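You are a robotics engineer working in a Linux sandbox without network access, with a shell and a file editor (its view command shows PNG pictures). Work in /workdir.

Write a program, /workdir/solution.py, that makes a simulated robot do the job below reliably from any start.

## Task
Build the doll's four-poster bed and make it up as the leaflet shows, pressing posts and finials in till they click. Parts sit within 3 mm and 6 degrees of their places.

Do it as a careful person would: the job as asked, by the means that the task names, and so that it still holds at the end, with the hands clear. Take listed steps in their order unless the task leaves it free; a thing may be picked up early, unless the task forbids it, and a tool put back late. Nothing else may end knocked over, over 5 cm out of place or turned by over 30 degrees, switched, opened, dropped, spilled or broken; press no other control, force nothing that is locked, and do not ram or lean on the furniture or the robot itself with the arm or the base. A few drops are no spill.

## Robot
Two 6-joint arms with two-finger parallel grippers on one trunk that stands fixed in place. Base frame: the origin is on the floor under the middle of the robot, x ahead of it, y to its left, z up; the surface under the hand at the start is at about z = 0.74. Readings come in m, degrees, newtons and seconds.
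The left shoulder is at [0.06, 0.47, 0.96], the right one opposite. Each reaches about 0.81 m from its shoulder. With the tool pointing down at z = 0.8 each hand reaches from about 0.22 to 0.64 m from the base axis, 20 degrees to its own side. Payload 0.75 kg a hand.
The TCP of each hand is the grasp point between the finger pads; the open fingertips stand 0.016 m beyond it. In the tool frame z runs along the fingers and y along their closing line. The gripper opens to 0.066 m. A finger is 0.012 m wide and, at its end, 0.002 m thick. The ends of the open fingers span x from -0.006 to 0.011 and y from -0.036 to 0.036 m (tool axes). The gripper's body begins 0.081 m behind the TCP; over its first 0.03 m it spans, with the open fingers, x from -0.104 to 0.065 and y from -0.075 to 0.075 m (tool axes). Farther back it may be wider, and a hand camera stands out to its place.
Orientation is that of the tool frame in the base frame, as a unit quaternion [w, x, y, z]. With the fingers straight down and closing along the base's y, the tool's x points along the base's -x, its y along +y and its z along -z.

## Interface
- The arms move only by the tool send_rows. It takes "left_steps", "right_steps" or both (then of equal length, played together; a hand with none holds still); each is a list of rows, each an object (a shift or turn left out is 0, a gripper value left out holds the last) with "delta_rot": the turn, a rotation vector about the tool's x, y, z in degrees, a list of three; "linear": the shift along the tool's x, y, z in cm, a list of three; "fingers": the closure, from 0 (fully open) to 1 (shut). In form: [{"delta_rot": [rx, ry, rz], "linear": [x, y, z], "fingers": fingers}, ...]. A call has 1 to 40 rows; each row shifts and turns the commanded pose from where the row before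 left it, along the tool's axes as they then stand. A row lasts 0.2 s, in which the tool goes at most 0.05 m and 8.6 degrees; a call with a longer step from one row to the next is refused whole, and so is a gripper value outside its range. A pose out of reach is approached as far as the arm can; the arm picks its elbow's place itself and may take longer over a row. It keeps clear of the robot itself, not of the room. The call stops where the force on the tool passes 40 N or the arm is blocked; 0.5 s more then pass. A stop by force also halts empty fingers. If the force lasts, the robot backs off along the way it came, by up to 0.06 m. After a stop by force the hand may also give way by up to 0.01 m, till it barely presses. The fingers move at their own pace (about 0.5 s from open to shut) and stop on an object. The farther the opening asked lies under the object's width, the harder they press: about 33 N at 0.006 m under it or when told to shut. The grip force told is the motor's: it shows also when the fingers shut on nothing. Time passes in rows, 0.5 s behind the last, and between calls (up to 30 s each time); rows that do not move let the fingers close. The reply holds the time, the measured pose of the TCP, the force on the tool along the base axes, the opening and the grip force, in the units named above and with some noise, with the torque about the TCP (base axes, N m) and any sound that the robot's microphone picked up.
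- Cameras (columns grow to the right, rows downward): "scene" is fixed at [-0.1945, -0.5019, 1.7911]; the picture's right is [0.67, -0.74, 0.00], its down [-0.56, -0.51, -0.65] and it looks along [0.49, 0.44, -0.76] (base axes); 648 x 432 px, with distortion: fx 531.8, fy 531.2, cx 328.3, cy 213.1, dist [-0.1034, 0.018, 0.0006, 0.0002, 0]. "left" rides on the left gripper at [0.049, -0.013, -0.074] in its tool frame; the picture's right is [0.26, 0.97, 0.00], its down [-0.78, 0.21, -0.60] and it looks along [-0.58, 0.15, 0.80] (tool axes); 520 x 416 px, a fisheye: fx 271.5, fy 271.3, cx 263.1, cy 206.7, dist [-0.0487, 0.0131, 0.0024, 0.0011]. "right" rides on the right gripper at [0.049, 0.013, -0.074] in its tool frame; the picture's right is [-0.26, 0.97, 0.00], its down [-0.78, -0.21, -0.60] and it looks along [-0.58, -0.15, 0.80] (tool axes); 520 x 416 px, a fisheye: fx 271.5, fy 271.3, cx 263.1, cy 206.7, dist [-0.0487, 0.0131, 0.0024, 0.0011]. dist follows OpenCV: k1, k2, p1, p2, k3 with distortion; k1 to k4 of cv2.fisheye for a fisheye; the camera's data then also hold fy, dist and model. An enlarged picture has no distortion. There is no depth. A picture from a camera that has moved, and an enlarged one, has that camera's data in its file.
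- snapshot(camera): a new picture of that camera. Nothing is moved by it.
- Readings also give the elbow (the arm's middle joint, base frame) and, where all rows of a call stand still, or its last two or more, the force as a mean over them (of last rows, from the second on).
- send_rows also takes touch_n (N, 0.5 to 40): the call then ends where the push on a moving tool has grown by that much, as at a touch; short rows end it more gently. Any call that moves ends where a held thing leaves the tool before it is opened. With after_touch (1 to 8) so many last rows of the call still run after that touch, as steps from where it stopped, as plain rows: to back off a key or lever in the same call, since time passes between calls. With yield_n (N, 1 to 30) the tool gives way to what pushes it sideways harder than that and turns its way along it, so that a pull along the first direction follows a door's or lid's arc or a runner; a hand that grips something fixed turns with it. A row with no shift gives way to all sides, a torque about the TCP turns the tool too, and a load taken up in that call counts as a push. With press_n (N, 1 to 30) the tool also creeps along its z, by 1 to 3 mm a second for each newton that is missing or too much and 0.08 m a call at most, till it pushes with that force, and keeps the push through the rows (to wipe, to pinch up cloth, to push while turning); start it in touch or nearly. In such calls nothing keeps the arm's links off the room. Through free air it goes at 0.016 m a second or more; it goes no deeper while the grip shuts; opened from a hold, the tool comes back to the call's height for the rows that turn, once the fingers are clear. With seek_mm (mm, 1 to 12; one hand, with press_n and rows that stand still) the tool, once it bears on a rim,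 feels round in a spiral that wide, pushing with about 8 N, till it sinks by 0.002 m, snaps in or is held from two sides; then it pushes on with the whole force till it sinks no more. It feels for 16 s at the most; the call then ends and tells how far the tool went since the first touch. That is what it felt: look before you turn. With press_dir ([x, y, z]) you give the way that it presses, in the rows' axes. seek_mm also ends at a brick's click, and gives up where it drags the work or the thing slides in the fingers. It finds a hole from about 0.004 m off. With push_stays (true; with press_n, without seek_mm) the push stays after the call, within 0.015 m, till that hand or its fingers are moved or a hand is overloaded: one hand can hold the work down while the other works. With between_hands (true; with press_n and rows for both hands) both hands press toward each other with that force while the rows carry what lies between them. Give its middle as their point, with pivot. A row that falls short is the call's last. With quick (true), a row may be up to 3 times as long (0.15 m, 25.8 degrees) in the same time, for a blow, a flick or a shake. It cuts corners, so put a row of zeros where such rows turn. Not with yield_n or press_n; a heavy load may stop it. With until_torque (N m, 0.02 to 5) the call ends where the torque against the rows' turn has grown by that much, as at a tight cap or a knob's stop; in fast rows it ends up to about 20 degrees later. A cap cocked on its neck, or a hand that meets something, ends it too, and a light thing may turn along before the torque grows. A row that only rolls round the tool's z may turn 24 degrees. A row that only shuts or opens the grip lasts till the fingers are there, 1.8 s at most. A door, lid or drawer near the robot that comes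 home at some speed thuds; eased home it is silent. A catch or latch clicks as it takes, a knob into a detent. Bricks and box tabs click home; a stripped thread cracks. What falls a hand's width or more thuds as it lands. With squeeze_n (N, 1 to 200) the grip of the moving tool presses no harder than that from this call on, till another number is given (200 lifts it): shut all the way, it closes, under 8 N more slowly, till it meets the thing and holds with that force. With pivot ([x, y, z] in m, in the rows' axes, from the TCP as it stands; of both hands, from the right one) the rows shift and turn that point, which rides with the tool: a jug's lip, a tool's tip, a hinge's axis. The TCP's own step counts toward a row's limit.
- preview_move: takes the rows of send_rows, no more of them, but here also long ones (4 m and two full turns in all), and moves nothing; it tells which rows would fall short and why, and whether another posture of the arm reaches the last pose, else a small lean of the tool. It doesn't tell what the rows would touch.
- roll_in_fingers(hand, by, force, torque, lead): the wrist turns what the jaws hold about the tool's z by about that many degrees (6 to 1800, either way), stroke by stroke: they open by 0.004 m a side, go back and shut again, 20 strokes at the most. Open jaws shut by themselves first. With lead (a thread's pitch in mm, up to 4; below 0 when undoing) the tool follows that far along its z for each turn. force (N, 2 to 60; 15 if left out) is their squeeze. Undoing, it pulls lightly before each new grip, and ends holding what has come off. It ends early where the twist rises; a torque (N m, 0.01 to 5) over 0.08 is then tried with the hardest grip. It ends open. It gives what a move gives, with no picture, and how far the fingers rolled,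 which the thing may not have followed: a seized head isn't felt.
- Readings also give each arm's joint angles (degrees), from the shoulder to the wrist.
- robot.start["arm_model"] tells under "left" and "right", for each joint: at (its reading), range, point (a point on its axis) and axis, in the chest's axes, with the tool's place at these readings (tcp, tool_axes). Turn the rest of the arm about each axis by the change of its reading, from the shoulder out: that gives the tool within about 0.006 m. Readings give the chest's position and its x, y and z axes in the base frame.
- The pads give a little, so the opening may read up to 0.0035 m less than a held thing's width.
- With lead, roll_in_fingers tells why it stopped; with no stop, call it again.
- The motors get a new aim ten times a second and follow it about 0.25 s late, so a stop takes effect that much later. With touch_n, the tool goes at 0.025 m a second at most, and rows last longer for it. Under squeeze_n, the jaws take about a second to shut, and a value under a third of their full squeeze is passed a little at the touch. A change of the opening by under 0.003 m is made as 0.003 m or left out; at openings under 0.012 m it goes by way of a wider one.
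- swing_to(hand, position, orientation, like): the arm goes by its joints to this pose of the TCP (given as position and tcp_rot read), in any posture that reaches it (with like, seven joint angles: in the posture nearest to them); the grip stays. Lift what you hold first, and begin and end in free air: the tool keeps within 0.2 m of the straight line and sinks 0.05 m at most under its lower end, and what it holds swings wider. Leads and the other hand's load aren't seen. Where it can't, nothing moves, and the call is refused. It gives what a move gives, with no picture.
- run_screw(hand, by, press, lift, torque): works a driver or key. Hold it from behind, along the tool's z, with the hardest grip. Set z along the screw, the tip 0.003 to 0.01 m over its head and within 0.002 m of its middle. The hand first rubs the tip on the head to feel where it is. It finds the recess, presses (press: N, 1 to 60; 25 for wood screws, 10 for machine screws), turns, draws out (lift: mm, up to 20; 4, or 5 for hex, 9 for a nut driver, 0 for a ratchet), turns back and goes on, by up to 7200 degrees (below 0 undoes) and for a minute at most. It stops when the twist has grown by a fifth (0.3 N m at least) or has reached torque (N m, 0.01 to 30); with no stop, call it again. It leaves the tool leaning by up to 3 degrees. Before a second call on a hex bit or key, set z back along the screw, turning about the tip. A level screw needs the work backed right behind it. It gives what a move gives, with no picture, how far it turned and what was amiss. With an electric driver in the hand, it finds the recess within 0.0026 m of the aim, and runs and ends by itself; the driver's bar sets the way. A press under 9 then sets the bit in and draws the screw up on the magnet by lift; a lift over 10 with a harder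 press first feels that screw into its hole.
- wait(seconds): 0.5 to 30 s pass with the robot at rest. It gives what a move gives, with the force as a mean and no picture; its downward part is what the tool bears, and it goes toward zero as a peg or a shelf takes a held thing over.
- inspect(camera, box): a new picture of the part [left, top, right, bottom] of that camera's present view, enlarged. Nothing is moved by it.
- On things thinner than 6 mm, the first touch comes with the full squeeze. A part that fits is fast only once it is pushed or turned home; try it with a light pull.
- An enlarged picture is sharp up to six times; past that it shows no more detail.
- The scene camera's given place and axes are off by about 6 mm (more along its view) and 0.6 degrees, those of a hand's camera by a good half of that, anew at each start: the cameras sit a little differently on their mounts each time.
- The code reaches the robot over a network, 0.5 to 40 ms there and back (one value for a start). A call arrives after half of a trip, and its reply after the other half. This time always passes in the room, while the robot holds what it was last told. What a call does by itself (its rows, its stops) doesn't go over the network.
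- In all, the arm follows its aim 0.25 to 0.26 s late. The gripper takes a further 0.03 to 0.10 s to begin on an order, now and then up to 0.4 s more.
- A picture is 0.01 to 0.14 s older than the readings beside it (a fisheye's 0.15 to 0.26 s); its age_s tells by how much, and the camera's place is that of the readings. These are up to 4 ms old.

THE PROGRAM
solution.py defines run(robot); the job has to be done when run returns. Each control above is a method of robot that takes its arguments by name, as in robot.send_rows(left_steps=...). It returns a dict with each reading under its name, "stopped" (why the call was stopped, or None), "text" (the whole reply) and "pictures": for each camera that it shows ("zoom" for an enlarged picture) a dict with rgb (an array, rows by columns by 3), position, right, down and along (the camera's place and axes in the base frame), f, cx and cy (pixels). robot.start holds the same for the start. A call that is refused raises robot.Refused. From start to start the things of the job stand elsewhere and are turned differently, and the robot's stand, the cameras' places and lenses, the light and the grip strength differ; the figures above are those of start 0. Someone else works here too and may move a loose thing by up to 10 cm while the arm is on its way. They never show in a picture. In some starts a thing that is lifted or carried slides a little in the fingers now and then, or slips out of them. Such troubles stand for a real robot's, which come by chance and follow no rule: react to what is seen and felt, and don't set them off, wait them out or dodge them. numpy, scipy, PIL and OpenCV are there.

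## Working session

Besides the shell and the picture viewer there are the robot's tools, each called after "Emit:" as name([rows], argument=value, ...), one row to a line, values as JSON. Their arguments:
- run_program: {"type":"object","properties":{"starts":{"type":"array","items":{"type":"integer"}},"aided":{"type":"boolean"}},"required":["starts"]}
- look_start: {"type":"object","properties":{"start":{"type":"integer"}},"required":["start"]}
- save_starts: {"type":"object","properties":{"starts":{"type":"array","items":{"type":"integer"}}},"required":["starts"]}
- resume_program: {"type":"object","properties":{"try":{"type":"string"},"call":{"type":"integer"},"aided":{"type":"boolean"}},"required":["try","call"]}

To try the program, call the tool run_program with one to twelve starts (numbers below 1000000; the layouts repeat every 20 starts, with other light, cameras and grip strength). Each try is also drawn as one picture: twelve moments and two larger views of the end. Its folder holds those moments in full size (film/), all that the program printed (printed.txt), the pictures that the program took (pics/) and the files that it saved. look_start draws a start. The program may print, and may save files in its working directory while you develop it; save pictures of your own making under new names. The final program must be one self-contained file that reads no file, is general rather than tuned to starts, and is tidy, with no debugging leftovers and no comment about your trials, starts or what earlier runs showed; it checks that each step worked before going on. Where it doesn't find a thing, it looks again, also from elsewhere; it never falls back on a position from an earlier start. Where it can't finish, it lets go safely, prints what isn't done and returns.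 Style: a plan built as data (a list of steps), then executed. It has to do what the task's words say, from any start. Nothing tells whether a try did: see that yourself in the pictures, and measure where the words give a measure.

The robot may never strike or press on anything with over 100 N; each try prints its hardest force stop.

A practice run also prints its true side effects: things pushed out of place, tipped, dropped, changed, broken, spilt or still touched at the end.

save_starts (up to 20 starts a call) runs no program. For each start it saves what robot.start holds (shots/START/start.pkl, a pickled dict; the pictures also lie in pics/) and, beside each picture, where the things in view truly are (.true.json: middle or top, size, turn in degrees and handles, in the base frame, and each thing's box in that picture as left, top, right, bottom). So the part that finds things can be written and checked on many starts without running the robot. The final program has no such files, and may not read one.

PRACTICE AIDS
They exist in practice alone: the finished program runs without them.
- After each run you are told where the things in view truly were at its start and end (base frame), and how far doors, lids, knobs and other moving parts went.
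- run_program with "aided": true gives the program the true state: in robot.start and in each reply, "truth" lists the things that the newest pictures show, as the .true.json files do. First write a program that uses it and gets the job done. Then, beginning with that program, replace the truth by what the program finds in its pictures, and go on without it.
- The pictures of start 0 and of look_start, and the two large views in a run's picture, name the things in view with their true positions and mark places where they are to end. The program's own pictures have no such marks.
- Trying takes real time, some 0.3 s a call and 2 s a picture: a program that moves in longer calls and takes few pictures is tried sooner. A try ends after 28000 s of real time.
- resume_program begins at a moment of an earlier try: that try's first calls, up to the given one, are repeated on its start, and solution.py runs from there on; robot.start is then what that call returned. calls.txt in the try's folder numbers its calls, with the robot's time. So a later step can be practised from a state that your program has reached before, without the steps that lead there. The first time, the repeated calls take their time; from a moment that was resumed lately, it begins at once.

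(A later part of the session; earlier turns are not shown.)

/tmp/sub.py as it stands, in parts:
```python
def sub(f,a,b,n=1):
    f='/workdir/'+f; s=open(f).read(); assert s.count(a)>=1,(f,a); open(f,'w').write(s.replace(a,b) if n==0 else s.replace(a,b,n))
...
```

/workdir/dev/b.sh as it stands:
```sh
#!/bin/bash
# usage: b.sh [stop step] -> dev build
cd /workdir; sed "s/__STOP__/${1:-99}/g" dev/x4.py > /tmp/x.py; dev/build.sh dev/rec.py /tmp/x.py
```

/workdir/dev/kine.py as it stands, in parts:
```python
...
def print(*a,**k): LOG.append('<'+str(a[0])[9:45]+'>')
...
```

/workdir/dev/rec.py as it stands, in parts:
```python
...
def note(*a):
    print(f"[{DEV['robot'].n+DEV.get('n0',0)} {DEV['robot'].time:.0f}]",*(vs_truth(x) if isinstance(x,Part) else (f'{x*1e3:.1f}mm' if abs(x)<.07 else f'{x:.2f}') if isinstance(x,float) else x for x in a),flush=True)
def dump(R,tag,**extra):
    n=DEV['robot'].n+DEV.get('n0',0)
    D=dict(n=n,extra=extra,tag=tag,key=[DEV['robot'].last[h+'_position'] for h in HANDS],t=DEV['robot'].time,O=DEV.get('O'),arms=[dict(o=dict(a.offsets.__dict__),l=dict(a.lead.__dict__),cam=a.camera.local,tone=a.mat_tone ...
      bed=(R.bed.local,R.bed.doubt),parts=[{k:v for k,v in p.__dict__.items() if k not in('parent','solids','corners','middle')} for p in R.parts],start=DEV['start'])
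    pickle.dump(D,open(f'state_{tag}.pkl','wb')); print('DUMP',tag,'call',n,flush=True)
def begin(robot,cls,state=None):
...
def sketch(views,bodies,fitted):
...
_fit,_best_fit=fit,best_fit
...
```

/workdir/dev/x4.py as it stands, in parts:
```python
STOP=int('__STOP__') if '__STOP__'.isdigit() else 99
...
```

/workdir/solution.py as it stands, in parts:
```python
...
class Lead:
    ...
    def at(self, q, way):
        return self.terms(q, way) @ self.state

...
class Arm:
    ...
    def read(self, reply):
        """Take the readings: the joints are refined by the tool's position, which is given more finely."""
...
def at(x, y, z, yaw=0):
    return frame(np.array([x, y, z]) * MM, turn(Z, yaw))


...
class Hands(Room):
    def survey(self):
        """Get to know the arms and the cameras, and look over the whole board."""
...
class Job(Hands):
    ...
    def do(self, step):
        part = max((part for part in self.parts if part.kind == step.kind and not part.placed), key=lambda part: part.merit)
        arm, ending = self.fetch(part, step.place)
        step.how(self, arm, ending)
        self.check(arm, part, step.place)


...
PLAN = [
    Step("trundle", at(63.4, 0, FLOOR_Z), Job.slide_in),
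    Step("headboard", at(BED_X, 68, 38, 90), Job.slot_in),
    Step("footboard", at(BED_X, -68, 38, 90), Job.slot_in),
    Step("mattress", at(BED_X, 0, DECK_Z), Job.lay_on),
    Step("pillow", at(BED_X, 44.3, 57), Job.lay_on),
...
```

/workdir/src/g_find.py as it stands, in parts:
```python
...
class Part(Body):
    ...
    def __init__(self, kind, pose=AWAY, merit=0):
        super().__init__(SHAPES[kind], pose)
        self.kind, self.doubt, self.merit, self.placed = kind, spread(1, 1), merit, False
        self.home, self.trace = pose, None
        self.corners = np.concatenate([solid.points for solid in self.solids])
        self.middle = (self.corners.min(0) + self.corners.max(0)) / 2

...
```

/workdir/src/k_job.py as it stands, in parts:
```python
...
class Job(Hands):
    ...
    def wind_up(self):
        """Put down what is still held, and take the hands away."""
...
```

```bash
cd /workdir; cat src/j_work.py
```

```text
# ---------------------------------------------------------------- taking and leaving parts
TILES = [np.array([x, y * side, 0]) for side in (1, -1) for x, y in [(0.09, 0.12), (-0.1, 0.1), (-0.1, 0.32), (0.09, 0.32)]]
LOOSE = ("trundle", "canopy", "quilt", "mattress", "pillow", "finial", "finial", "finial", "finial")
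SOFT, GENTLY, FIRMLY = ("mattress", "quilt", "pillow"), 6, 200
SURE, SEEN, LIKELY, GLIMPSED = 0.85, 0.35, 0.25, 0.15


def at(x, y, z, yaw=0):
    return frame(np.array([x, y, z]) * MM, turn(Z, yaw))


def levelled(part):
    """The part's pose, laid as it would rest on the mat."""
    rest = KINDS[part.kind].rests[0]
    axis = 0 if abs(rest[2, 2]) > 0.5 else 2
    yaw = np.degrees(np.arctan2(part.pose[1, axis], part.pose[0, axis]))
    return frame(part.centre * [1, 1, 0], turn(Z, yaw)) @ shifted(rest, -apply(rest, part.middle) * [1, 1, 0])


def apart(part, A, B):
    """How far two poses of a part lie apart, in mm and degrees; a round one's turn about its axis does not count."""
    turned_by = angle(A[:3, 2], B[:3, 2]) if part.kind in ROUND else np.degrees(norm(gap(A, B)[3:]))
    return norm(apply(A, part.middle) - apply(B, part.middle)) / MM, turned_by


def endings(kind, place):
    """The poses in which a part may be left at its place, with their costs; a soft one may still lean on its near edge."""
    if kind not in SOFT:
        return [(pose, 0) for pose in alike(kind, place)]
    edge = apply(place, SHAPES[kind][0].points[:, 0].min() * X)
    return [(frame(edge + MM * Z, turn(place[:3, 1], -tilt)) @ shifted(pose, -edge), tilt / 10)
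            for pose in alike(kind, place) for tilt in range(0, 21, 4)]


class Hands(Room):
    setbacks = 0

    def survey(self):
        """Get to know the arms and the cameras, and look over the whole board."""
        for arm in self.arms:
            arm.offsets.base = frame([-0.5, 0, -0.75])
            arm.update()
            arm.follow([PARKED])
        loose = [Part(kind) for kind in LOOSE]
        self.parts = [*(Part("post", at(x, y, 0), 1) for x, y in POST_HOLDERS),
                      *(Part(kind, at(x, y, 0), 1) for kind, (x, y) in PANEL_HOLDERS.items()), *loose]
        for arm in self.arms:
            self.calibrate(arm)
            for tile in TILES:
                if tile[1] * arm.side > 0:
                    self.scan(tile, [part for part in loose if part.merit < SURE])
            self.travel(arm, PARKED)

    def examine(self, part):
        """Look at a part that lies or stands free, from two sides, and find just how it lies; tells whether it is there."""
        arm, centre, marks, views = self.arm_for(part.centre), part.centre, part.marks, []
        for _ in range(2):
            across = (centre - views[0].origin) * [1, 1, 0] * 2 if views else None
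            self.view_of(arm, centre, 0.16 + 0.7 * norm(marks - centre).max(), 48, marks=marks, across=across)
            views.append(self.take(arm, arm.close_up(marks, 25)).held_still())
        starts = [(part.pose, (3, 3, 1), 3, 1)]
        if centre[2] < 12 * MM:
            starts += ways_to_lie(part, levelled(part), views[0].origin)[-4:]
        part.merit = best_fit(views, self.things(), part, starts, (2, 1.2, 0.6, 0.3))
        part.doubt = part.doubt + part.unsure(0.7, 0.5)
        note("examined", float(part.merit), part)
        return part.merit > SEEN

    def find(self, part, place):
        """Make sure of a part: where it was last seen, else round there, else all over the board and from other sides."""
        if part.merit:
            if self.examine(part):
                return
            part.lose()
        else:
            for pose in (part.home, self.bed.pose @ place) if part.trace is not None else ():
                if norm((apply(pose, part.middle) - part.trace)[:2]) < 15 * MM:
                    part.local = pose
                    if self.examine(part):
                        return
        spots = TILES if part.trace is None else [part.trace, *sorted(TILES, key=lambda tile: norm(tile - part.trace))]
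        phantoms = []
        for bearing, spot in itertools.product((None, Y, -Y), spots):
            part.local, part.merit = AWAY, 0
            self.scan(spot, [part], phantoms, bearing=bearing)
            if part.merit:
                if self.examine(part):
                    return
                phantoms.append(Part(part.kind, part.pose))
        part.local, part.merit = AWAY, 0
        raise Trouble(f"the {part.kind} is nowhere to be seen")

    def take_up(self, part, way):
        arm, grip = way.arm, inv(way.start) @ way.take
        part.local = part.home = way.start
        arm.grip(room_to_open(arm, way.take, way.width, self.ground, self.obstacles(part)))
        self.travel(arm, arm.offsets.joints(way.take @ frame(-STAND_OFF * Z)), [arm.offsets.joints(way.take)])
        around = apply(way.take, PADS) + 0.03 * np.r_[np.eye(3), -np.eye(3)]
        for back, marks in ((14 * MM, np.r_[around, part.marks]), (0, around)):
            seen = self.look([arm], marks, part)
            note("seen", seen, part)
            if seen < (LIKELY if back and not self.setbacks else GLIMPSED):
                raise Trouble(f"the {part.kind} is not where it was")
            arm.move(part.pose @ grip @ frame(-back * Z))
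        miss = arm.settle(part.pose @ grip, TIP, 0.02, 1.0 * MM, tries=3)
        arm.grip(0, GENTLY if part.kind in SOFT else FIRMLY)
        note("gripped", miss, arm.opening, way.width)
        if not max(way.width - 5 * MM, 0.3 * way.width) < arm.opening < way.width + 3 * MM:
            raise Trouble(f"the {part.kind} is not in the fingers")
        part.local, part.parent = inv(arm.pose) @ part.pose, arm.tool
        part.local = shifted(part.local, -apply(part.local @ grip, PADS)[1] * Y)
        arm.held, arm.hold, arm.hold_opening, arm.clicked = part, part.local, arm.opening, False
        arm.move(shifted(arm.pose, 25 * MM * Z), free=False)
        self.look_in_hand([arm], part.marks)

    def look_in_hand(self, arms, marks):
        """See how the part lies in the first arm's fingers, where it may have slid."""
        arm, part = arms[0], arms[0].held
        part.doubt = part.unsure((1.5, 0.4, 1.5), (3, 6, 1.5))
        slides = [frame(PADS + slide, turn(Y, degrees)) @ shifted(part.local, -PADS)
                  for slide in 6 * MM * np.array([0 * X, X, -X, Z]) for degrees in (0, -14, 14, -30, 30)]
        seen = self.look(arms, marks, part, ROUGHLY[1:], slides)
        note("in hand", seen, part, self.bed)
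        if seen < GLIMPSED:
            part.local = arm.hold
            raise Trouble(f"the {part.kind} does not show in the fingers")
        off, turned_by = apart(part, arm.hold, part.local)
        if off > 5 or turned_by > 8:
            arm.hold = part.local
            raise Trouble(f"the {part.kind} has slid in the fingers")

    def hover(self, arm, pose, then):
        """Carry the held part to this pose, on its way to that one."""
        tool = inv(arm.held.local)
        self.travel(arm, arm.offsets.joints(pose @ tool), [arm.offsets.joints(then @ tool)])

    def bring(self, arm, pose, step=4 * MM):
        """Move the held part straight to this pose; it may touch things on the way."""
        arm.move(pose @ inv(arm.held.local), step, free=False)
        note("brought", fmt(gap(pose, arm.held.pose)), force(arm))

    def watch(self, arm, marks):
        """Bring the other arm's camera to see these points from another side."""
        centre = marks.mean(0)
        across = (centre - arm.camera.pose[:3, 3]) * [1, 1, 0]
        self.view_of(arm.other, centre, 0.16 + 0.7 * norm(marks - centre).max(), 35, marks=marks, across=across)

    def let_go(self, arm):
        """Open the fingers and draw them back."""
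        opening = arm.opening + 6 * MM
        if arm.held:
            part = arm.release()
            part.doubt = part.unsure(2, 3)
            opening = room_to_open(arm, shifted(arm.pose, MM * Z), arm.opening, self.ground, self.obstacles(part)) or opening
        arm.grip(opening)
        arm.move(arm.pose @ frame(-STAND_OFF * Z), free=False)

    def nudge(self, part, way, outcome):
        """Push a part along the mat with the shut fingertips."""
        arm = way.arm
        arm.grip(0)
        self.travel(arm, arm.offsets.joints(way.take @ frame(-STAND_OFF * Z)), [arm.offsets.joints(way.leave)])
        if self.look([arm], part.marks, part) < GLIMPSED:
            raise Trouble(f"the {part.kind} is not where it was")
        arm.move(way.take)
        arm.settle(way.take, TIP, 0.01, 1.0 * MM, tries=2)
        arm.move(way.leave, 3 * MM, free=False)
        part.local = outcome
        part.lose()
        arm.move(shifted(way.leave, 0.02 * Z - 4 * MM * way.goal[:3, 0]) @ frame(-STAND_OFF * Z), free=False)

    def set_down(self, arm, pose):
        self.hover(arm, shifted(pose, 15 * MM * Z), pose)
        with contextlib.suppress(Trouble):
            self.look_in_hand([arm], arm.held.marks)
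        if arm.held:
            self.bring(arm, shifted(pose, -0.5 * MM * Z))
            self.let_go(arm)

    def put_aside(self, arm):
        """Lay the held part on the bare mat, as flat as the present grip allows."""
        part, goals = arm.held, []
        for (pose, cost), tilt in itertools.product(lay_bys(self, part), range(-75, 76, 15)):
            middle = apply(pose, part.middle)
            pose = frame(middle, turn(pose[:3, 1], tilt)) @ shifted(pose, -middle)
            pose = shifted(pose, -apply(pose, part.corners)[:, 2].min() * Z)
            goals += [(pose @ frame(R=turn(Z, spin)), cost + abs(tilt) / 15) for spin in KINDS[part.kind].spins]
        way = leaving(self, arm, goals)
        if way is None:
            raise Trouble(f"there is no room to put the {part.kind} down")
        self.set_down(arm, way.goal)
        if part.merit:
            part.lose()

    def fetch(self, part, place):
        """Take up a part so that it can go to this place on the bed; gives the arm and the pose that it is to take there."""
        for arm in self.arms:
            if arm.held:
                way = self.setbacks % 3 and leaving(self, arm, endings(part.kind, self.bed.pose @ place))
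                if way:
                    return arm, inv(self.bed.pose) @ way.goal
                self.put_aside(arm)
        for _ in range(4):
            self.find(part, place)
            push = nudging(self, part)
            if push:
                note("nudge", push[0].arm.hand, float(push[0].cost), fmt(gap(part.pose, push[1])), fmt(gap(push[0].take, push[0].leave)))
                self.nudge(part, *push)
                continue
            way, final = plan(self, part, endings(part.kind, self.bed.pose @ place))
            note("plan", way.arm.hand, float(way.cost), final, round(angle(way.take[:3, 2], -Z)), round(angle(way.leave[:3, 2], -Z)))
            ending = inv(self.bed.pose) @ way.goal
            self.take_up(part, way)
            if final:
                return way.arm, ending
            self.set_down(way.arm, way.goal)
        raise Trouble(f"the {part.kind} cannot be taken the right way")

    def withdraw(self):
        """Get the hands off whatever they may touch."""
        for arm in self.arms:
            with contextlib.suppress(Trouble):
                if not Obstacles(self.things()).clear(arm.figure(arm.q), 6 * MM):
                    arm.relax()
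                    if arm.held and not arm.clicked:
                        arm.move(shifted(arm.pose, 20 * MM * Z), free=False)
                    else:
                        self.let_go(arm)
```

```bash
cd /workdir; cat src/k_job.py; cat dev/rec.py dev/x4.py dev/kine.py
```

```text
# ---------------------------------------------------------------- the job
# For parts that go into an opening: its depth, points round it, the part's size there, and the miss allowed; all in mm.
Fit = collections.namedtuple("Fit", "depth marks size within")
SLOT = Fit(11.2, list(itertools.product([0], (-30, 30), (11, 30))), 27, 0.45)
FITS = {
    "headboard": SLOT,
    "footboard": SLOT,
    "post": Fit(10.6, list(itertools.product((-9, 9), (-9, 9), (10, 35))), 15, 0.7),
    "canopy": Fit(7.7, list(itertools.product((-36, 36), (-68, 68), (-5, 25))), 70, 0.9),
    "finial": Fit(7.8, list(itertools.product((-9, 9), (-9, 9), (7, 35))), 15, 0.7),
}
EDGE = np.array([-4.8, 0, 7]) * MM
PRESSES = (8, 13, 18, 24, 30, 36)
ATTEMPTS = 8


class Job(Hands):
    def on_bed(self, place, above=0.0):
        return shifted(self.bed.pose @ place, above * Z)

    def approach(self, arm, place, above, marks):
        """Carry the held part to a little over its place, and have the other camera look on."""
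        self.hover(arm, self.on_bed(place, above + 12 * MM), self.on_bed(place))
        self.watch(arm, marks)
        self.look_in_hand([arm, arm.other], np.r_[marks, marks + 12 * MM * Z])

    def align(self, arm, place, above, marks, size, within):
        """Hold the part's origin so far above its place, as both cameras see it; a turn counts as the shift at this size."""
        part, weights = arm.held, np.array([1, 1, 0.4, size, size, size])
        for _ in range(4):
            arm.settle(self.on_bed(place, above) @ inv(part.local), part.local[:3, 3], size, 0.7 * within)
            before = inv(self.bed.pose) @ part.pose
            part.doubt = part.doubt + part.unsure(0.3, 0.5)
            seen = self.look([arm, arm.other], marks, part)
            after = inv(self.bed.pose) @ part.pose
            note("align", seen, fmt(gap(self.on_bed(place, above), part.pose)), "changed", fmt(gap(before, after)), part, self.bed)
            if seen < GLIMPSED:
                raise Trouble(f"the {part.kind} does not show over its place")
            if norm(weights * gap(before, after)) < within:
                return

    def insert(self, arm, place):
        """Lower the held part into its opening, lifting it and aiming anew where it lands on the rim."""
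        part = arm.held
        depth, marks, size, within = (np.multiply(value, MM) for value in FITS[part.kind])
        marks = apply(self.on_bed(place), marks)
        self.approach(arm, place, depth, marks)
        self.bring(arm, self.on_bed(place, depth + 3 * MM))
        for attempt in range(8):
            if attempt % 2 == 0:
                self.align(arm, place, depth + 2 * MM, marks, size, within)
            miss = arm.settle(self.on_bed(place, depth + 1.5 * MM) @ inv(part.local), part.local[:3, 3], size, within)
            note("settled", miss, fmt(gap(self.on_bed(place, depth), part.pose)))
            self.bring(arm, self.on_bed(place, depth - 5.5 * MM), 2 * MM)
            self.shove(0.5)
            part.doubt = part.doubt + part.unsure(1, 2)
            if self.height(part, place) < depth - 3 * MM:
                seen = self.look([arm, arm.other], marks, part)
                note("entered?", seen, fmt(gap(self.on_bed(place, depth), part.pose)), part, self.bed)
                if self.height(part, place) < depth - 2.5 * MM:
                    self.bring(arm, shifted(part.pose, -(self.height(part, place) + 1.5 * MM) * Z), 3 * MM)
                    arm.relax()
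                    return self.let_go(arm)
            self.bring(arm, self.on_bed(place, depth + 2.5 * MM))
        raise Trouble(f"the {part.kind} does not go in")

    def height(self, part, place):
        return part.pose[2, 3] - self.on_bed(place)[2, 3]

    def lay_on(self, arm, place):
        part, marks = arm.held, Part(arm.held.kind, self.on_bed(place)).marks
        above = 10 * MM if part.kind == "mattress" else 3 * MM
        self.approach(arm, place, above, marks)
        self.align(arm, place, above, marks, 0.03, 1.0 * MM)
        arm.settle(self.on_bed(place, above) @ inv(part.local), part.local[:3, 3], 0.03, 0.8 * MM)
        self.bring(arm, self.on_bed(place))
        self.let_go(arm)

    def set_before(self, arm, place):
        """Put the trundle on the plate, with its nose just under the bed."""
        part, before = arm.held, shifted(place, -74 * MM * X)
        self.hover(arm, self.on_bed(before, 12 * MM), self.on_bed(place))
        self.look_in_hand([arm], np.r_[part.marks, apply(self.on_bed(place), part.corners)])
        self.bring(arm, self.on_bed(before, 3 * MM))
        arm.settle(self.on_bed(before, 2.5 * MM) @ inv(part.local), part.local[:3, 3], 0.05, 1.2 * MM, 3)
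        self.bring(arm, self.on_bed(shifted(place, -56 * MM * X), 0.5 * MM))
        self.let_go(arm)

    def push_under(self, part, place):
        """Push the trundle home with the fingertips, one on each side of its knob."""
        hands = [pose for pose, _, _ in pinches([(0, 0, 9.3)], Y, 10, range(-60, 1, 10), floor=6)]
        front = part.solids[0].points
        poses = [shifted(pose, front[:, 0].min() * X) for pose in fingertip_stances(hands, 0.035, front[:, 2].max())]
        grips = stances(poses, 0.035, np.zeros(len(poses)))
        way = cheapest([[Stations(self, arm, part, [pose], 0, grips) for pose in (part.pose, self.on_bed(place))]
                        for arm in self.arms], grips)
        if way is None:
            raise Trouble("no hand can push the trundle")
        arm, stance = way.arm, inv(way.start) @ way.take
        arm.grip(way.width)
        self.travel(arm, arm.offsets.joints(part.pose @ shifted(stance, 4 * MM * (Z - X))), [arm.offsets.joints(way.leave)])
        self.make_sure(arm, part)
        arm.move(part.pose @ shifted(stance, -2 * MM * X))
        for short in np.array([25, 5, 0]) * MM:
            if (inv(self.on_bed(place)) @ part.pose)[0, 3] < -short - 0.7 * MM:
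                stop = self.on_bed(shifted(place, -short * X))
                arm.move(stop @ stance, 5 * MM, free=False)
                part.local, part.doubt = stop, part.unsure((2, 2, 0.1), (0.1, 0.1, 2))
                self.shove(1)
                self.make_sure(arm, part)
                note("pushed", short, fmt(gap(stop @ stance, arm.pose)), fmt(gap(stop, part.pose)), part, self.bed)
                stance = shifted(stance, np.clip((inv(part.pose) @ arm.pose - stance)[0, 3], -2 * MM, 2 * MM) * X)
        arm.move(shifted(arm.pose, -15 * MM * X) @ frame(-20 * MM * Z), free=False)
        self.check(part, place)

    def press_home(self, part, place):
        """Bear on the top of a part that stands in its hole, with the lower edge of the shut fingers, till it clicks."""
        if not any(arm.clicked for arm in self.arms):
            top, tilts = part.corners[:, 2].max() * Z, np.array([70, 64, 76, 58, 82])
            poses = [frame(top, turn(Y, 180 - tilt) @ turn(Z, 180)) @ frame(-EDGE) for tilt in tilts]
            way = station(self, self.arms, part, endings(part.kind, self.on_bed(place)), stances(poses, 0, abs(tilts - 70) / 20))
            if way is None:
                raise Trouble(f"no hand can press on the {part.kind}")
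            arm = way.arm
            note("press plan", arm.hand, float(way.cost), round(angle(way.take[:3, 2], -Z)))
            arm.grip(0, FIRMLY)
            self.travel(arm, arm.offsets.joints(shifted(way.take, 10 * MM * Z)), [arm.offsets.joints(way.take)])
            self.make_sure(arm, part)
            stance = shifted(way.take, apply(part.pose, top) - apply(way.take, EDGE))
            arm.move(shifted(stance, 3 * MM * Z), 3 * MM)
            miss = arm.settle(shifted(stance, 2.5 * MM * Z), EDGE, 0.01, 1.3 * MM, 3)
            note("over top", miss)
            for newtons in PRESSES:
                if not arm.clicked:
                    arm.press(stance, EDGE, -newtons * Z)
                    note("pressed", newtons, fmt(gap(stance @ frame(EDGE), arm.pose @ frame(EDGE))), force(arm), arm.opening, part)
            arm.relax()
            arm.move(shifted(stance, 15 * MM * Z), free=False)
            self.shove(1.5)
            if not arm.clicked:
                raise Trouble(f"the {part.kind} did not click")
        part.local = place

    def make_sure(self, arm, part):
        """See that a part which was let go is still there."""
        seen = self.look([arm, arm.other] if part.kind in ROUND else [arm], part.marks, part, ROUGHLY[2:])
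        note("there", seen, part, self.bed)
        if seen < GLIMPSED:
            part.begun = False
            raise Trouble(f"the {part.kind} is not where it was left")

    def check(self, part, place):
        """Make sure that a part which was let go sits in its place."""
        self.shove(1)
        goal = min(alike(part.kind, place), key=lambda pose: apart(part, self.on_bed(pose), part.pose)[1])
        part.local, part.doubt = self.on_bed(goal), part.unsure(2, 3)
        seen = self.look(self.arms, part.marks, part, ROUGHLY[2:])
        off, turned_by = apart(part, self.on_bed(goal), part.pose)
        note("check", seen, round(off, 1), round(turned_by, 1), part, self.bed)
        if seen < GLIMPSED or off > 2.3 or turned_by > 4.5:
            part.begun = part.kind == "trundle"
            raise Trouble(f"the {part.kind} does not sit right")
        level = [1, 1, 0, 0, 0, 1] if part.kind in ("trundle", *SOFT) else 0
        part.local = nudged(goal, gap(goal, inv(self.bed.pose) @ part.pose) * level)

    def do(self, step):
        """Carry out a step, going at it anew after each trouble; tells whether it is done."""
        part = max((part for part in self.parts if part.kind == step.kind and not part.placed), key=lambda part: part.merit)
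        part.begun = False
        for arm in self.arms:
            arm.shunned, arm.clicked = [], False
        for self.setbacks in range(ATTEMPTS):
            try:
                if not part.begun:
                    step.put(self, *self.fetch(part, step.place))
                    part.begun = True
                step.finish(self, part, step.place)
            except Trouble as trouble:
                print(f"Trouble: {trouble}.")
                for arm in self.arms:
                    arm.shunned += [] if arm.goal is None else [arm.goal]
                self.withdraw()
            else:
                part.parent, part.placed, part.merit = self.bed, True, 1
                return True
        return False

    def wind_up(self):
        """Put down what is still held, and take the hands away."""
        for arm in self.arms:
            with contextlib.suppress(Trouble):
                if arm.held:
                    self.put_aside(arm)
            with contextlib.suppress(Trouble):
                self.travel(arm, PARKED)


Step = collections.namedtuple("Step", "kind place put finish")
PLAN = [
    Step("trundle", at(63.4, 0, FLOOR_Z), Job.set_before, Job.push_under),
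    Step("headboard", at(BED_X, 68, 38, 90), Job.insert, Job.check),
    Step("footboard", at(BED_X, -68, 38, 90), Job.insert, Job.check),
    Step("mattress", at(BED_X, 0, DECK_Z), Job.lay_on, Job.check),
    Step("pillow", at(BED_X, 44.3, 57), Job.lay_on, Job.check),
    Step("quilt", at(BED_X, -16.3, 57), Job.lay_on, Job.check),
    *(Step("post", at(x, y, 39.4), Job.insert, Job.press_home) for x, y in SOCKETS),
    Step("canopy", at(BED_X, 0, 149.2), Job.insert, Job.check),
    *(Step("finial", at(x, y, 158.4), Job.insert, Job.press_home) for x, y in SOCKETS),
]
# dev only: records every call and reply
import pickle,time
np.set_printoptions(precision=2,suppress=True,linewidth=200)
class Recorder:
    def __init__(s,robot):
        s.robot=robot; s.start=robot.start; s.Refused=robot.Refused; s.f=open('calls.pkl','wb'); s.n=0; s.truth=robot.start.get('truth'); s.time=0; s.last=robot.start
        pickle.dump(('start',{},robot.start),s.f)
    def __getattr__(s,name):
        def call(**k):
            try: r=getattr(s.robot,name)(**k)
            except s.Refused as e: pickle.dump((name,k,str(e)),s.f); s.f.flush(); print('REFUSED',name,e); raise
            s.n+=1; pickle.dump((name,k,r),s.f); s.f.flush()
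            if r.get('truth'): s.truth=r['truth']
            if 'time' in r: s.time=r['time']; s.last=r
            extra=[l for l in r['text'].split('\n') if not l.startswith(('time','left_','right_','chest','left joints','right joints'))]
            if extra and name not in('snapshot','inspect'): print(f'  [{s.n} {s.time}]',' | '.join(extra)[:200])
            return r
        return call
def fmt(g): return f'{(g[:3]*1e3).round(1)} {np.degrees(g[3:]).round(2)}'
KINDNAME={'bed frame':'bed','linen trundle':'trundle','striped mattress':'mattress','patchwork quilt':'quilt','bed pillow':'pillow','canopy frame':'canopy','brass finial':'finial','bed post':'post','headboard':'headboard','footboard':'footboard'}
DEV={}
def vs_truth(part):
    tr=DEV['robot'].truth or []
    b=[t for t in tr if 'grey' in t['name']]
    if b: DEV['O']=np.array([*b[0]['centre'][:2],.749])
    L=[t for t in tr if KINDNAME.get(t['name'])==part.kind]; R=part.pose[:3,:3]
    s=f"{part.kind}@{(part.centre*1e3).round(1)} yaw{np.degrees(np.arctan2(R[1,0],R[0,0])):.1f} tilt{angle(R[:,2],Z):.1f}"
    if L and 'O' in DEV:
        t=min(L,key=lambda t:norm(np.array(t['centre'])-DEV['O']-part.centre))
        s+=f" (true {((np.array(t['centre'])-DEV['O'])*1e3).round().astype(int)} {t['yaw']+90:.0f} {t['tilt']})"
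    return s
def note(*a):
    print(f"[{DEV['robot'].n+DEV.get('n0',0)} {DEV['robot'].time:.0f}]",*(vs_truth(x) if isinstance(x,Part) else (f'{x*1e3:.1f}mm' if abs(x)<.07 else f'{x:.2f}') if isinstance(x,float) else x for x in a),flush=True)
def dump(R,tag,**extra):
    n=DEV['robot'].n+DEV.get('n0',0)
    D=dict(n=n,extra=extra,tag=tag,key=[DEV['robot'].last[h+'_position'] for h in HANDS],t=DEV['robot'].time,O=DEV.get('O'),arms=[dict(o=dict(a.offsets.__dict__),l=dict(a.lead.__dict__),cam=a.camera.local,tone=a.mat_tone,aim=a.aim,held=R.parts.index(a.held) if a.held else None) for a in R.arms],
      bed=(R.bed.local,R.bed.doubt),parts=[{k:v for k,v in p.__dict__.items() if k not in('parent','solids','corners','middle')} for p in R.parts],start=DEV['start'])
    pickle.dump(D,open(f'state_{tag}.pkl','wb')); print('DUMP',tag,'call',n,flush=True)
def begin(robot,cls,state=None):
    robot=DEV['robot']=Recorder(robot); DEV['start']=robot.start
    import glob
    if robot.start['time']==0: DEV['R']=cls(robot); return DEV['R']
    key=[robot.start[h+'_position'] for h in HANDS]
    if not state:
        L=[(norm(np.ravel(pickle.load(open(f,'rb')).get('key',9))-np.ravel(key))+abs(pickle.load(open(f,'rb')).get('t',-9)-robot.start['time']),f) for f in sorted(glob.glob('/workdir/runs/*/state_*.pkl'))[-200:]]
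        state=min(L)[1]; print('resuming',state,round(min(L)[0],3))
    D=pickle.load(open(state,'rb')); now=robot.start; DEV['start']=robot.start=D['start']; DEV['n0']=D['n']; DEV['tag']=D.get('tag'); DEV['extra']=D.get('extra')
    if D['O'] is not None: DEV['O']=D['O']
    R=cls(robot); R.parts=[Part(d['kind']) for d in D['parts']]
    for p,d in zip(R.parts,D['parts']): p.__dict__.update(d); p.parent=R.bed if p.placed else None
    for p in R.parts:
        if p.placed and p.kind=='trundle': p.local=at(63.4,0,17.6)
    if 'bed' in D: R.bed.local,R.bed.doubt=D['bed']
    DEV['R']=R
    for a,d in zip(R.arms,D['arms']):
        a.offsets.__dict__.update(d['o']); a.lead.__dict__.update(d['l']); a.camera.local=d['cam']; a.mat_tone=d['tone']; a.aim=d['aim']
        if d['held'] is not None: a.held=R.parts[d['held']]; a.held.parent=a.tool
    R.arms[0].call(robot.wait,seconds=.5)
    return R
def sketch(views,bodies,fitted):
    if 'robot' not in DEV or not DEV.get('draw',True): return
    ims=[]
    for v in views:
        im=v.rgb.astype(np.uint8).copy(); P,u,n,m,o=outline(v,bodies,fitted,7)
        if len(P):
            off,s=find_edges(v,u,n,m,4)
            for j,x in enumerate(u): cv2.circle(im,tuple((x*16).astype(int)),14,(0,255,0) if abs(off[j])<1.6 and s[j]>.12 else (255,0,255),-1,cv2.LINE_AA,4)
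        ims.append(cv2.resize(im,(520,520)))
    cv2.imwrite(f"fit_{DEV['robot'].n+DEV.get('n0',0):04d}.jpg",np.hstack(ims)[...,::-1])
_fit,_best_fit=fit,best_fit
def fit(views,bodies,fitted,unknowns,reaches):
    r=_fit(views,bodies,fitted,unknowns,reaches)
    if len(unknowns)>2: sketch(views,bodies,fitted)
    return r
def best_fit(views,bodies,part,starts,reaches):
    _best_fit(views,bodies,part,starts,reaches)
    if reaches!=(1.5,1,.6,.35): sketch(views,[b for b in bodies if b is not part]+[part],[part])
def force(a): return np.round(DEV['robot'].last[a.hand+'_ft_force'],1)
STOP=int('__STOP__') if '__STOP__'.isdigit() else 99
def run(robot):
    R=begin(robot,Job)
    if not R.parts: R.survey(); dump(R,'survey')
    done=sum(p.placed for p in R.parts)
    for k,step in enumerate(PLAN):
        if done<=k<STOP: R.do(step); dump(R,f'{k+1:02d}_{step.kind}')
# offline: the whole job without physics or vision, to test planning, routes and vantages on the true layouts
exec(open('/workdir/dev/env.py').read())
class Fake:
    class Refused(Exception): pass
    def __init__(s,start): s.start=pickle.load(open(f'/workdir/shots/{start}/start.pkl','rb'))
LOG=[]; VERB=os.environ.get('V')
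def note(*a):
    if a[0] in('plan','press plan'): LOG.append((a[1][0] if a[0]=='plan' else 'p'+a[1][0])+f'{a[2]:.1f}'+(f'({a[4]}>{a[5]})' if a[0]=='plan' else ''))
    if a[0]=='nudge': LOG.append(f'NUDGE{a[1][0]}{a[2]:.1f}')
def fmt(g): return ''
def force(a): return 0
G={}
def true_part(t,O):
    k=KIND[t['name']]; p=Part(k,merit=1); c=np.array(t['centre'])-O
    R=turn(Z,t['yaw']+90)
    if k=='finial': R=turn(Z,t['yaw'])@turn(Y,90)
    p.local=frame(c-R@p.middle,R)
    p.local[2,3]-=apply(p.local,p.corners)[:,2].min()+(.009 if c[2]<0.002 else 0)
    return p
def send(s,aims,rest=1):
    R=G['R']; G['calls']+=1
    for k,q in enumerate(aims):
        G['rows']+=1
        if slack(q)<-3: LOG.append('!limit')
        if k%2==0 and not G.get('press'):
            F=s.figure(q); c=Obstacles([b for b in R.things() if b is not G.get('part')]).clearance(F[:5],.002)
            if c<-.0005: LOG.append(f'!hit{c*1e3:.1f}'); break
    s.q=s.aim=np.array(aims[-1]); s.update()
Arm.send=send
def grip(s,opening,squeeze=200):
    s.opening=G.pop('w',0) if opening==0 else opening; s.update(); G['calls']+=1
Arm.grip=grip
def press(s,T,point,force): s.clicked=True
Arm.press=press
Lead.at=lambda s,q,way: np.zeros(6)
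Lead.learn=lambda *a: None
def settle(s,T,point,size,within,tries=6): s.move(T); return 0.
Arm.settle=settle
Room.look=lambda s,arms,points,part,*a: 1.
def view_of(s,arm,point,distance,steep,**w): s.aim_camera(arm,point,distance,steep,**w)
Room.view_of=view_of
def examine(s,part):
    arm,centre,marks,o=s.arm_for(part.centre),part.centre,part.marks,None
    for _ in range(2):
        s.view_of(arm,centre,.16+.7*norm(marks-centre).max(),48,marks=marks,across=None if o is None else (centre-o)*[1,1,0]*2); o=arm.camera.pose[:3,3]
    G['part']=part; return True
Hands.examine=examine
_t=Hands.take_up
def take_up(s,part,way): G['w']=way.width; _t(s,part,way)
Hands.take_up=take_up
def lose(s): pass
Part.lose=lose
import builtins
def print(*a,**k): LOG.append('<'+str(a[0])[9:45]+'>')
def room_for(start):
    R=Job(Fake(start%20)); tr,O=truth(start); G.update(R=R,calls=0,rows=0)
    for a in R.arms: 
        if start>=20:
            r=np.random.default_rng(start*2+(a.hand=='left')); w=r.normal(size=3)*np.radians(2.3); a.offsets.state[39:42]=w; a.offsets.state[36:39]=r.normal(size=3)*.003
        a.offsets.base=frame(-O); a.q=a.aim=PARKED; a.update()
    R.parts=[true_part(t,O) for t in tr if t['name'] in KIND]
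    for k,(x,y) in PANEL_HOLDERS.items():
        if not any(p.kind==k for p in R.parts): R.parts.append(Part(k,at(x,y,0),1))
    for x,y in POST_HOLDERS:
        if not any(norm(p.centre[:2]-[x*MM,y*MM])<.01 for p in R.parts): R.parts.append(Part('post',at(x,y,0),1))
    return R
def test(start):
    global ATTEMPTS; ATTEMPTS=2
    R=room_for(start); LOG.clear(); T0=time.time()
    for step in PLAN:
        LOG.append('|'+step.kind[:3])
        ps=[p for p in R.parts if p.kind==step.kind and not p.placed]
        if not ps: LOG.append('?'); continue
        if not R.do(step):
            LOG.append('FAIL'); p=ps[0]
            for a in R.arms:
                if a.held: a.release()
            p.local,p.parent,p.placed=step.place,R.bed,True
    R.wind_up()
    builtins.print(start,' '.join(LOG),G['calls'],G['rows'],round(time.time()-T0),flush=True)
if __name__=='__main__':
    import multiprocessing as mp
    with mp.Pool(2) as P: P.map(test,[int(a) for a in sys.argv[1:]] or range(20),1)
```

```bash
cd /workdir; cat dev/build.sh; cat /tmp/sub.py; python3 - <<'E'
exec(open('/tmp/sub.py').read())
sub('dev/rec.py',"held=R.parts.index(a.held) if a.held else None)","held=R.parts.index(a.held) if a.held else None,hold=(a.hold,a.hold_opening,a.clicked))")
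sub('dev/rec.py',"a.aim=d['aim']","a.aim=d['aim']; a.hold,a.hold_opening,a.clicked=d.get('hold',(None,0,False))")
sub('dev/rec.py',"""    for p in R.parts:
        if p.placed and p.kind=='trundle': p.local=at(63.4,0,17.6)
""","")
sub('dev/rec.py',"""    _best_fit(views,bodies,part,starts,reaches)
    if reaches!=(1.5,1,.6,.35): sketch(views,[b for b in bodies if b is not part]+[part],[part])
""","""    r=_best_fit(views,bodies,part,starts,reaches)
    if reaches!=(1.5,1,.6,.35): sketch(views,[b for b in bodies if b is not part]+[part],[part])
    return r
""")
sub('src/g_find.py',"self.home, self.trace = pose, None","self.home, self.trace, self.begun = pose, None, False")
open('/workdir/dev/x4.py','w').write('''STOP=int('__STOP__') if '__STOP__'.isdigit() else 99
def run(robot):
    R=begin(robot,Job); T0=time.time()
    if not R.parts:
        R.survey(); dump(R,'survey')
        for p in R.parts[6:]: note('surveyed',float(p.merit),p)
    done=sum(p.placed for p in R.parts)
    for k,step in enumerate(PLAN):
        if done<=k<STOP:
            if not R.do(step):
                print('FAILED',k+1,step.kind); break
            dump(R,f'{k+1:02d}_{step.kind}'); print('real',round(time.time()-T0),'cpu',round(time.process_time()))
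    else: print('ALL DONE')
    R.wind_up()
''')
E
dev/b.sh; python3 -c "import solution"; wc -l solution.py; ls runs | tail -5; nproc; free -m
```

```text
#!/bin/bash
# usage: build.sh [experiment files...]  -> solution.py
cd /workdir
cat src/[a-z]_*.py > solution.py
for f in "$@"; do echo >> solution.py; cat "$f" >> solution.py; done
python3 -m py_compile solution.py && wc -l solution.py
def sub(f,a,b,n=1):
    f='/workdir/'+f; s=open(f).read(); assert s.count(a)>=1,(f,a); open(f,'w').write(s.replace(a,b) if n==0 else s.replace(a,b,n))
def cut(f,a,b,new):
    f='/workdir/'+f; s=open(f).read(); i=s.index(a); j=s.index(b,i) if b else len(s); open(f,'w').write(s[:i]+new+s[j:])
2176 solution.py
2176 solution.py
025_start41
026_start41
027_start41
028_start41
029_start41
2
               total        used        free      shared  buff/cache   available
Mem:            3984         366        3545          13         292        3617
Swap:              0           0           0
```

```bash
cd /workdir; export OMP_NUM_THREADS=1 OPENBLAS_NUM_THREADS=1; nohup nice -n 19 python3 dev/kine.py 8 15 19 7 18 20 21 22 23 24 25 26 27 28 29 30 31 32 33 34 35 36 37 38 39 > /tmp/kine1.txt 2>&1 &
sleep 1
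```

```text
(no output)
```

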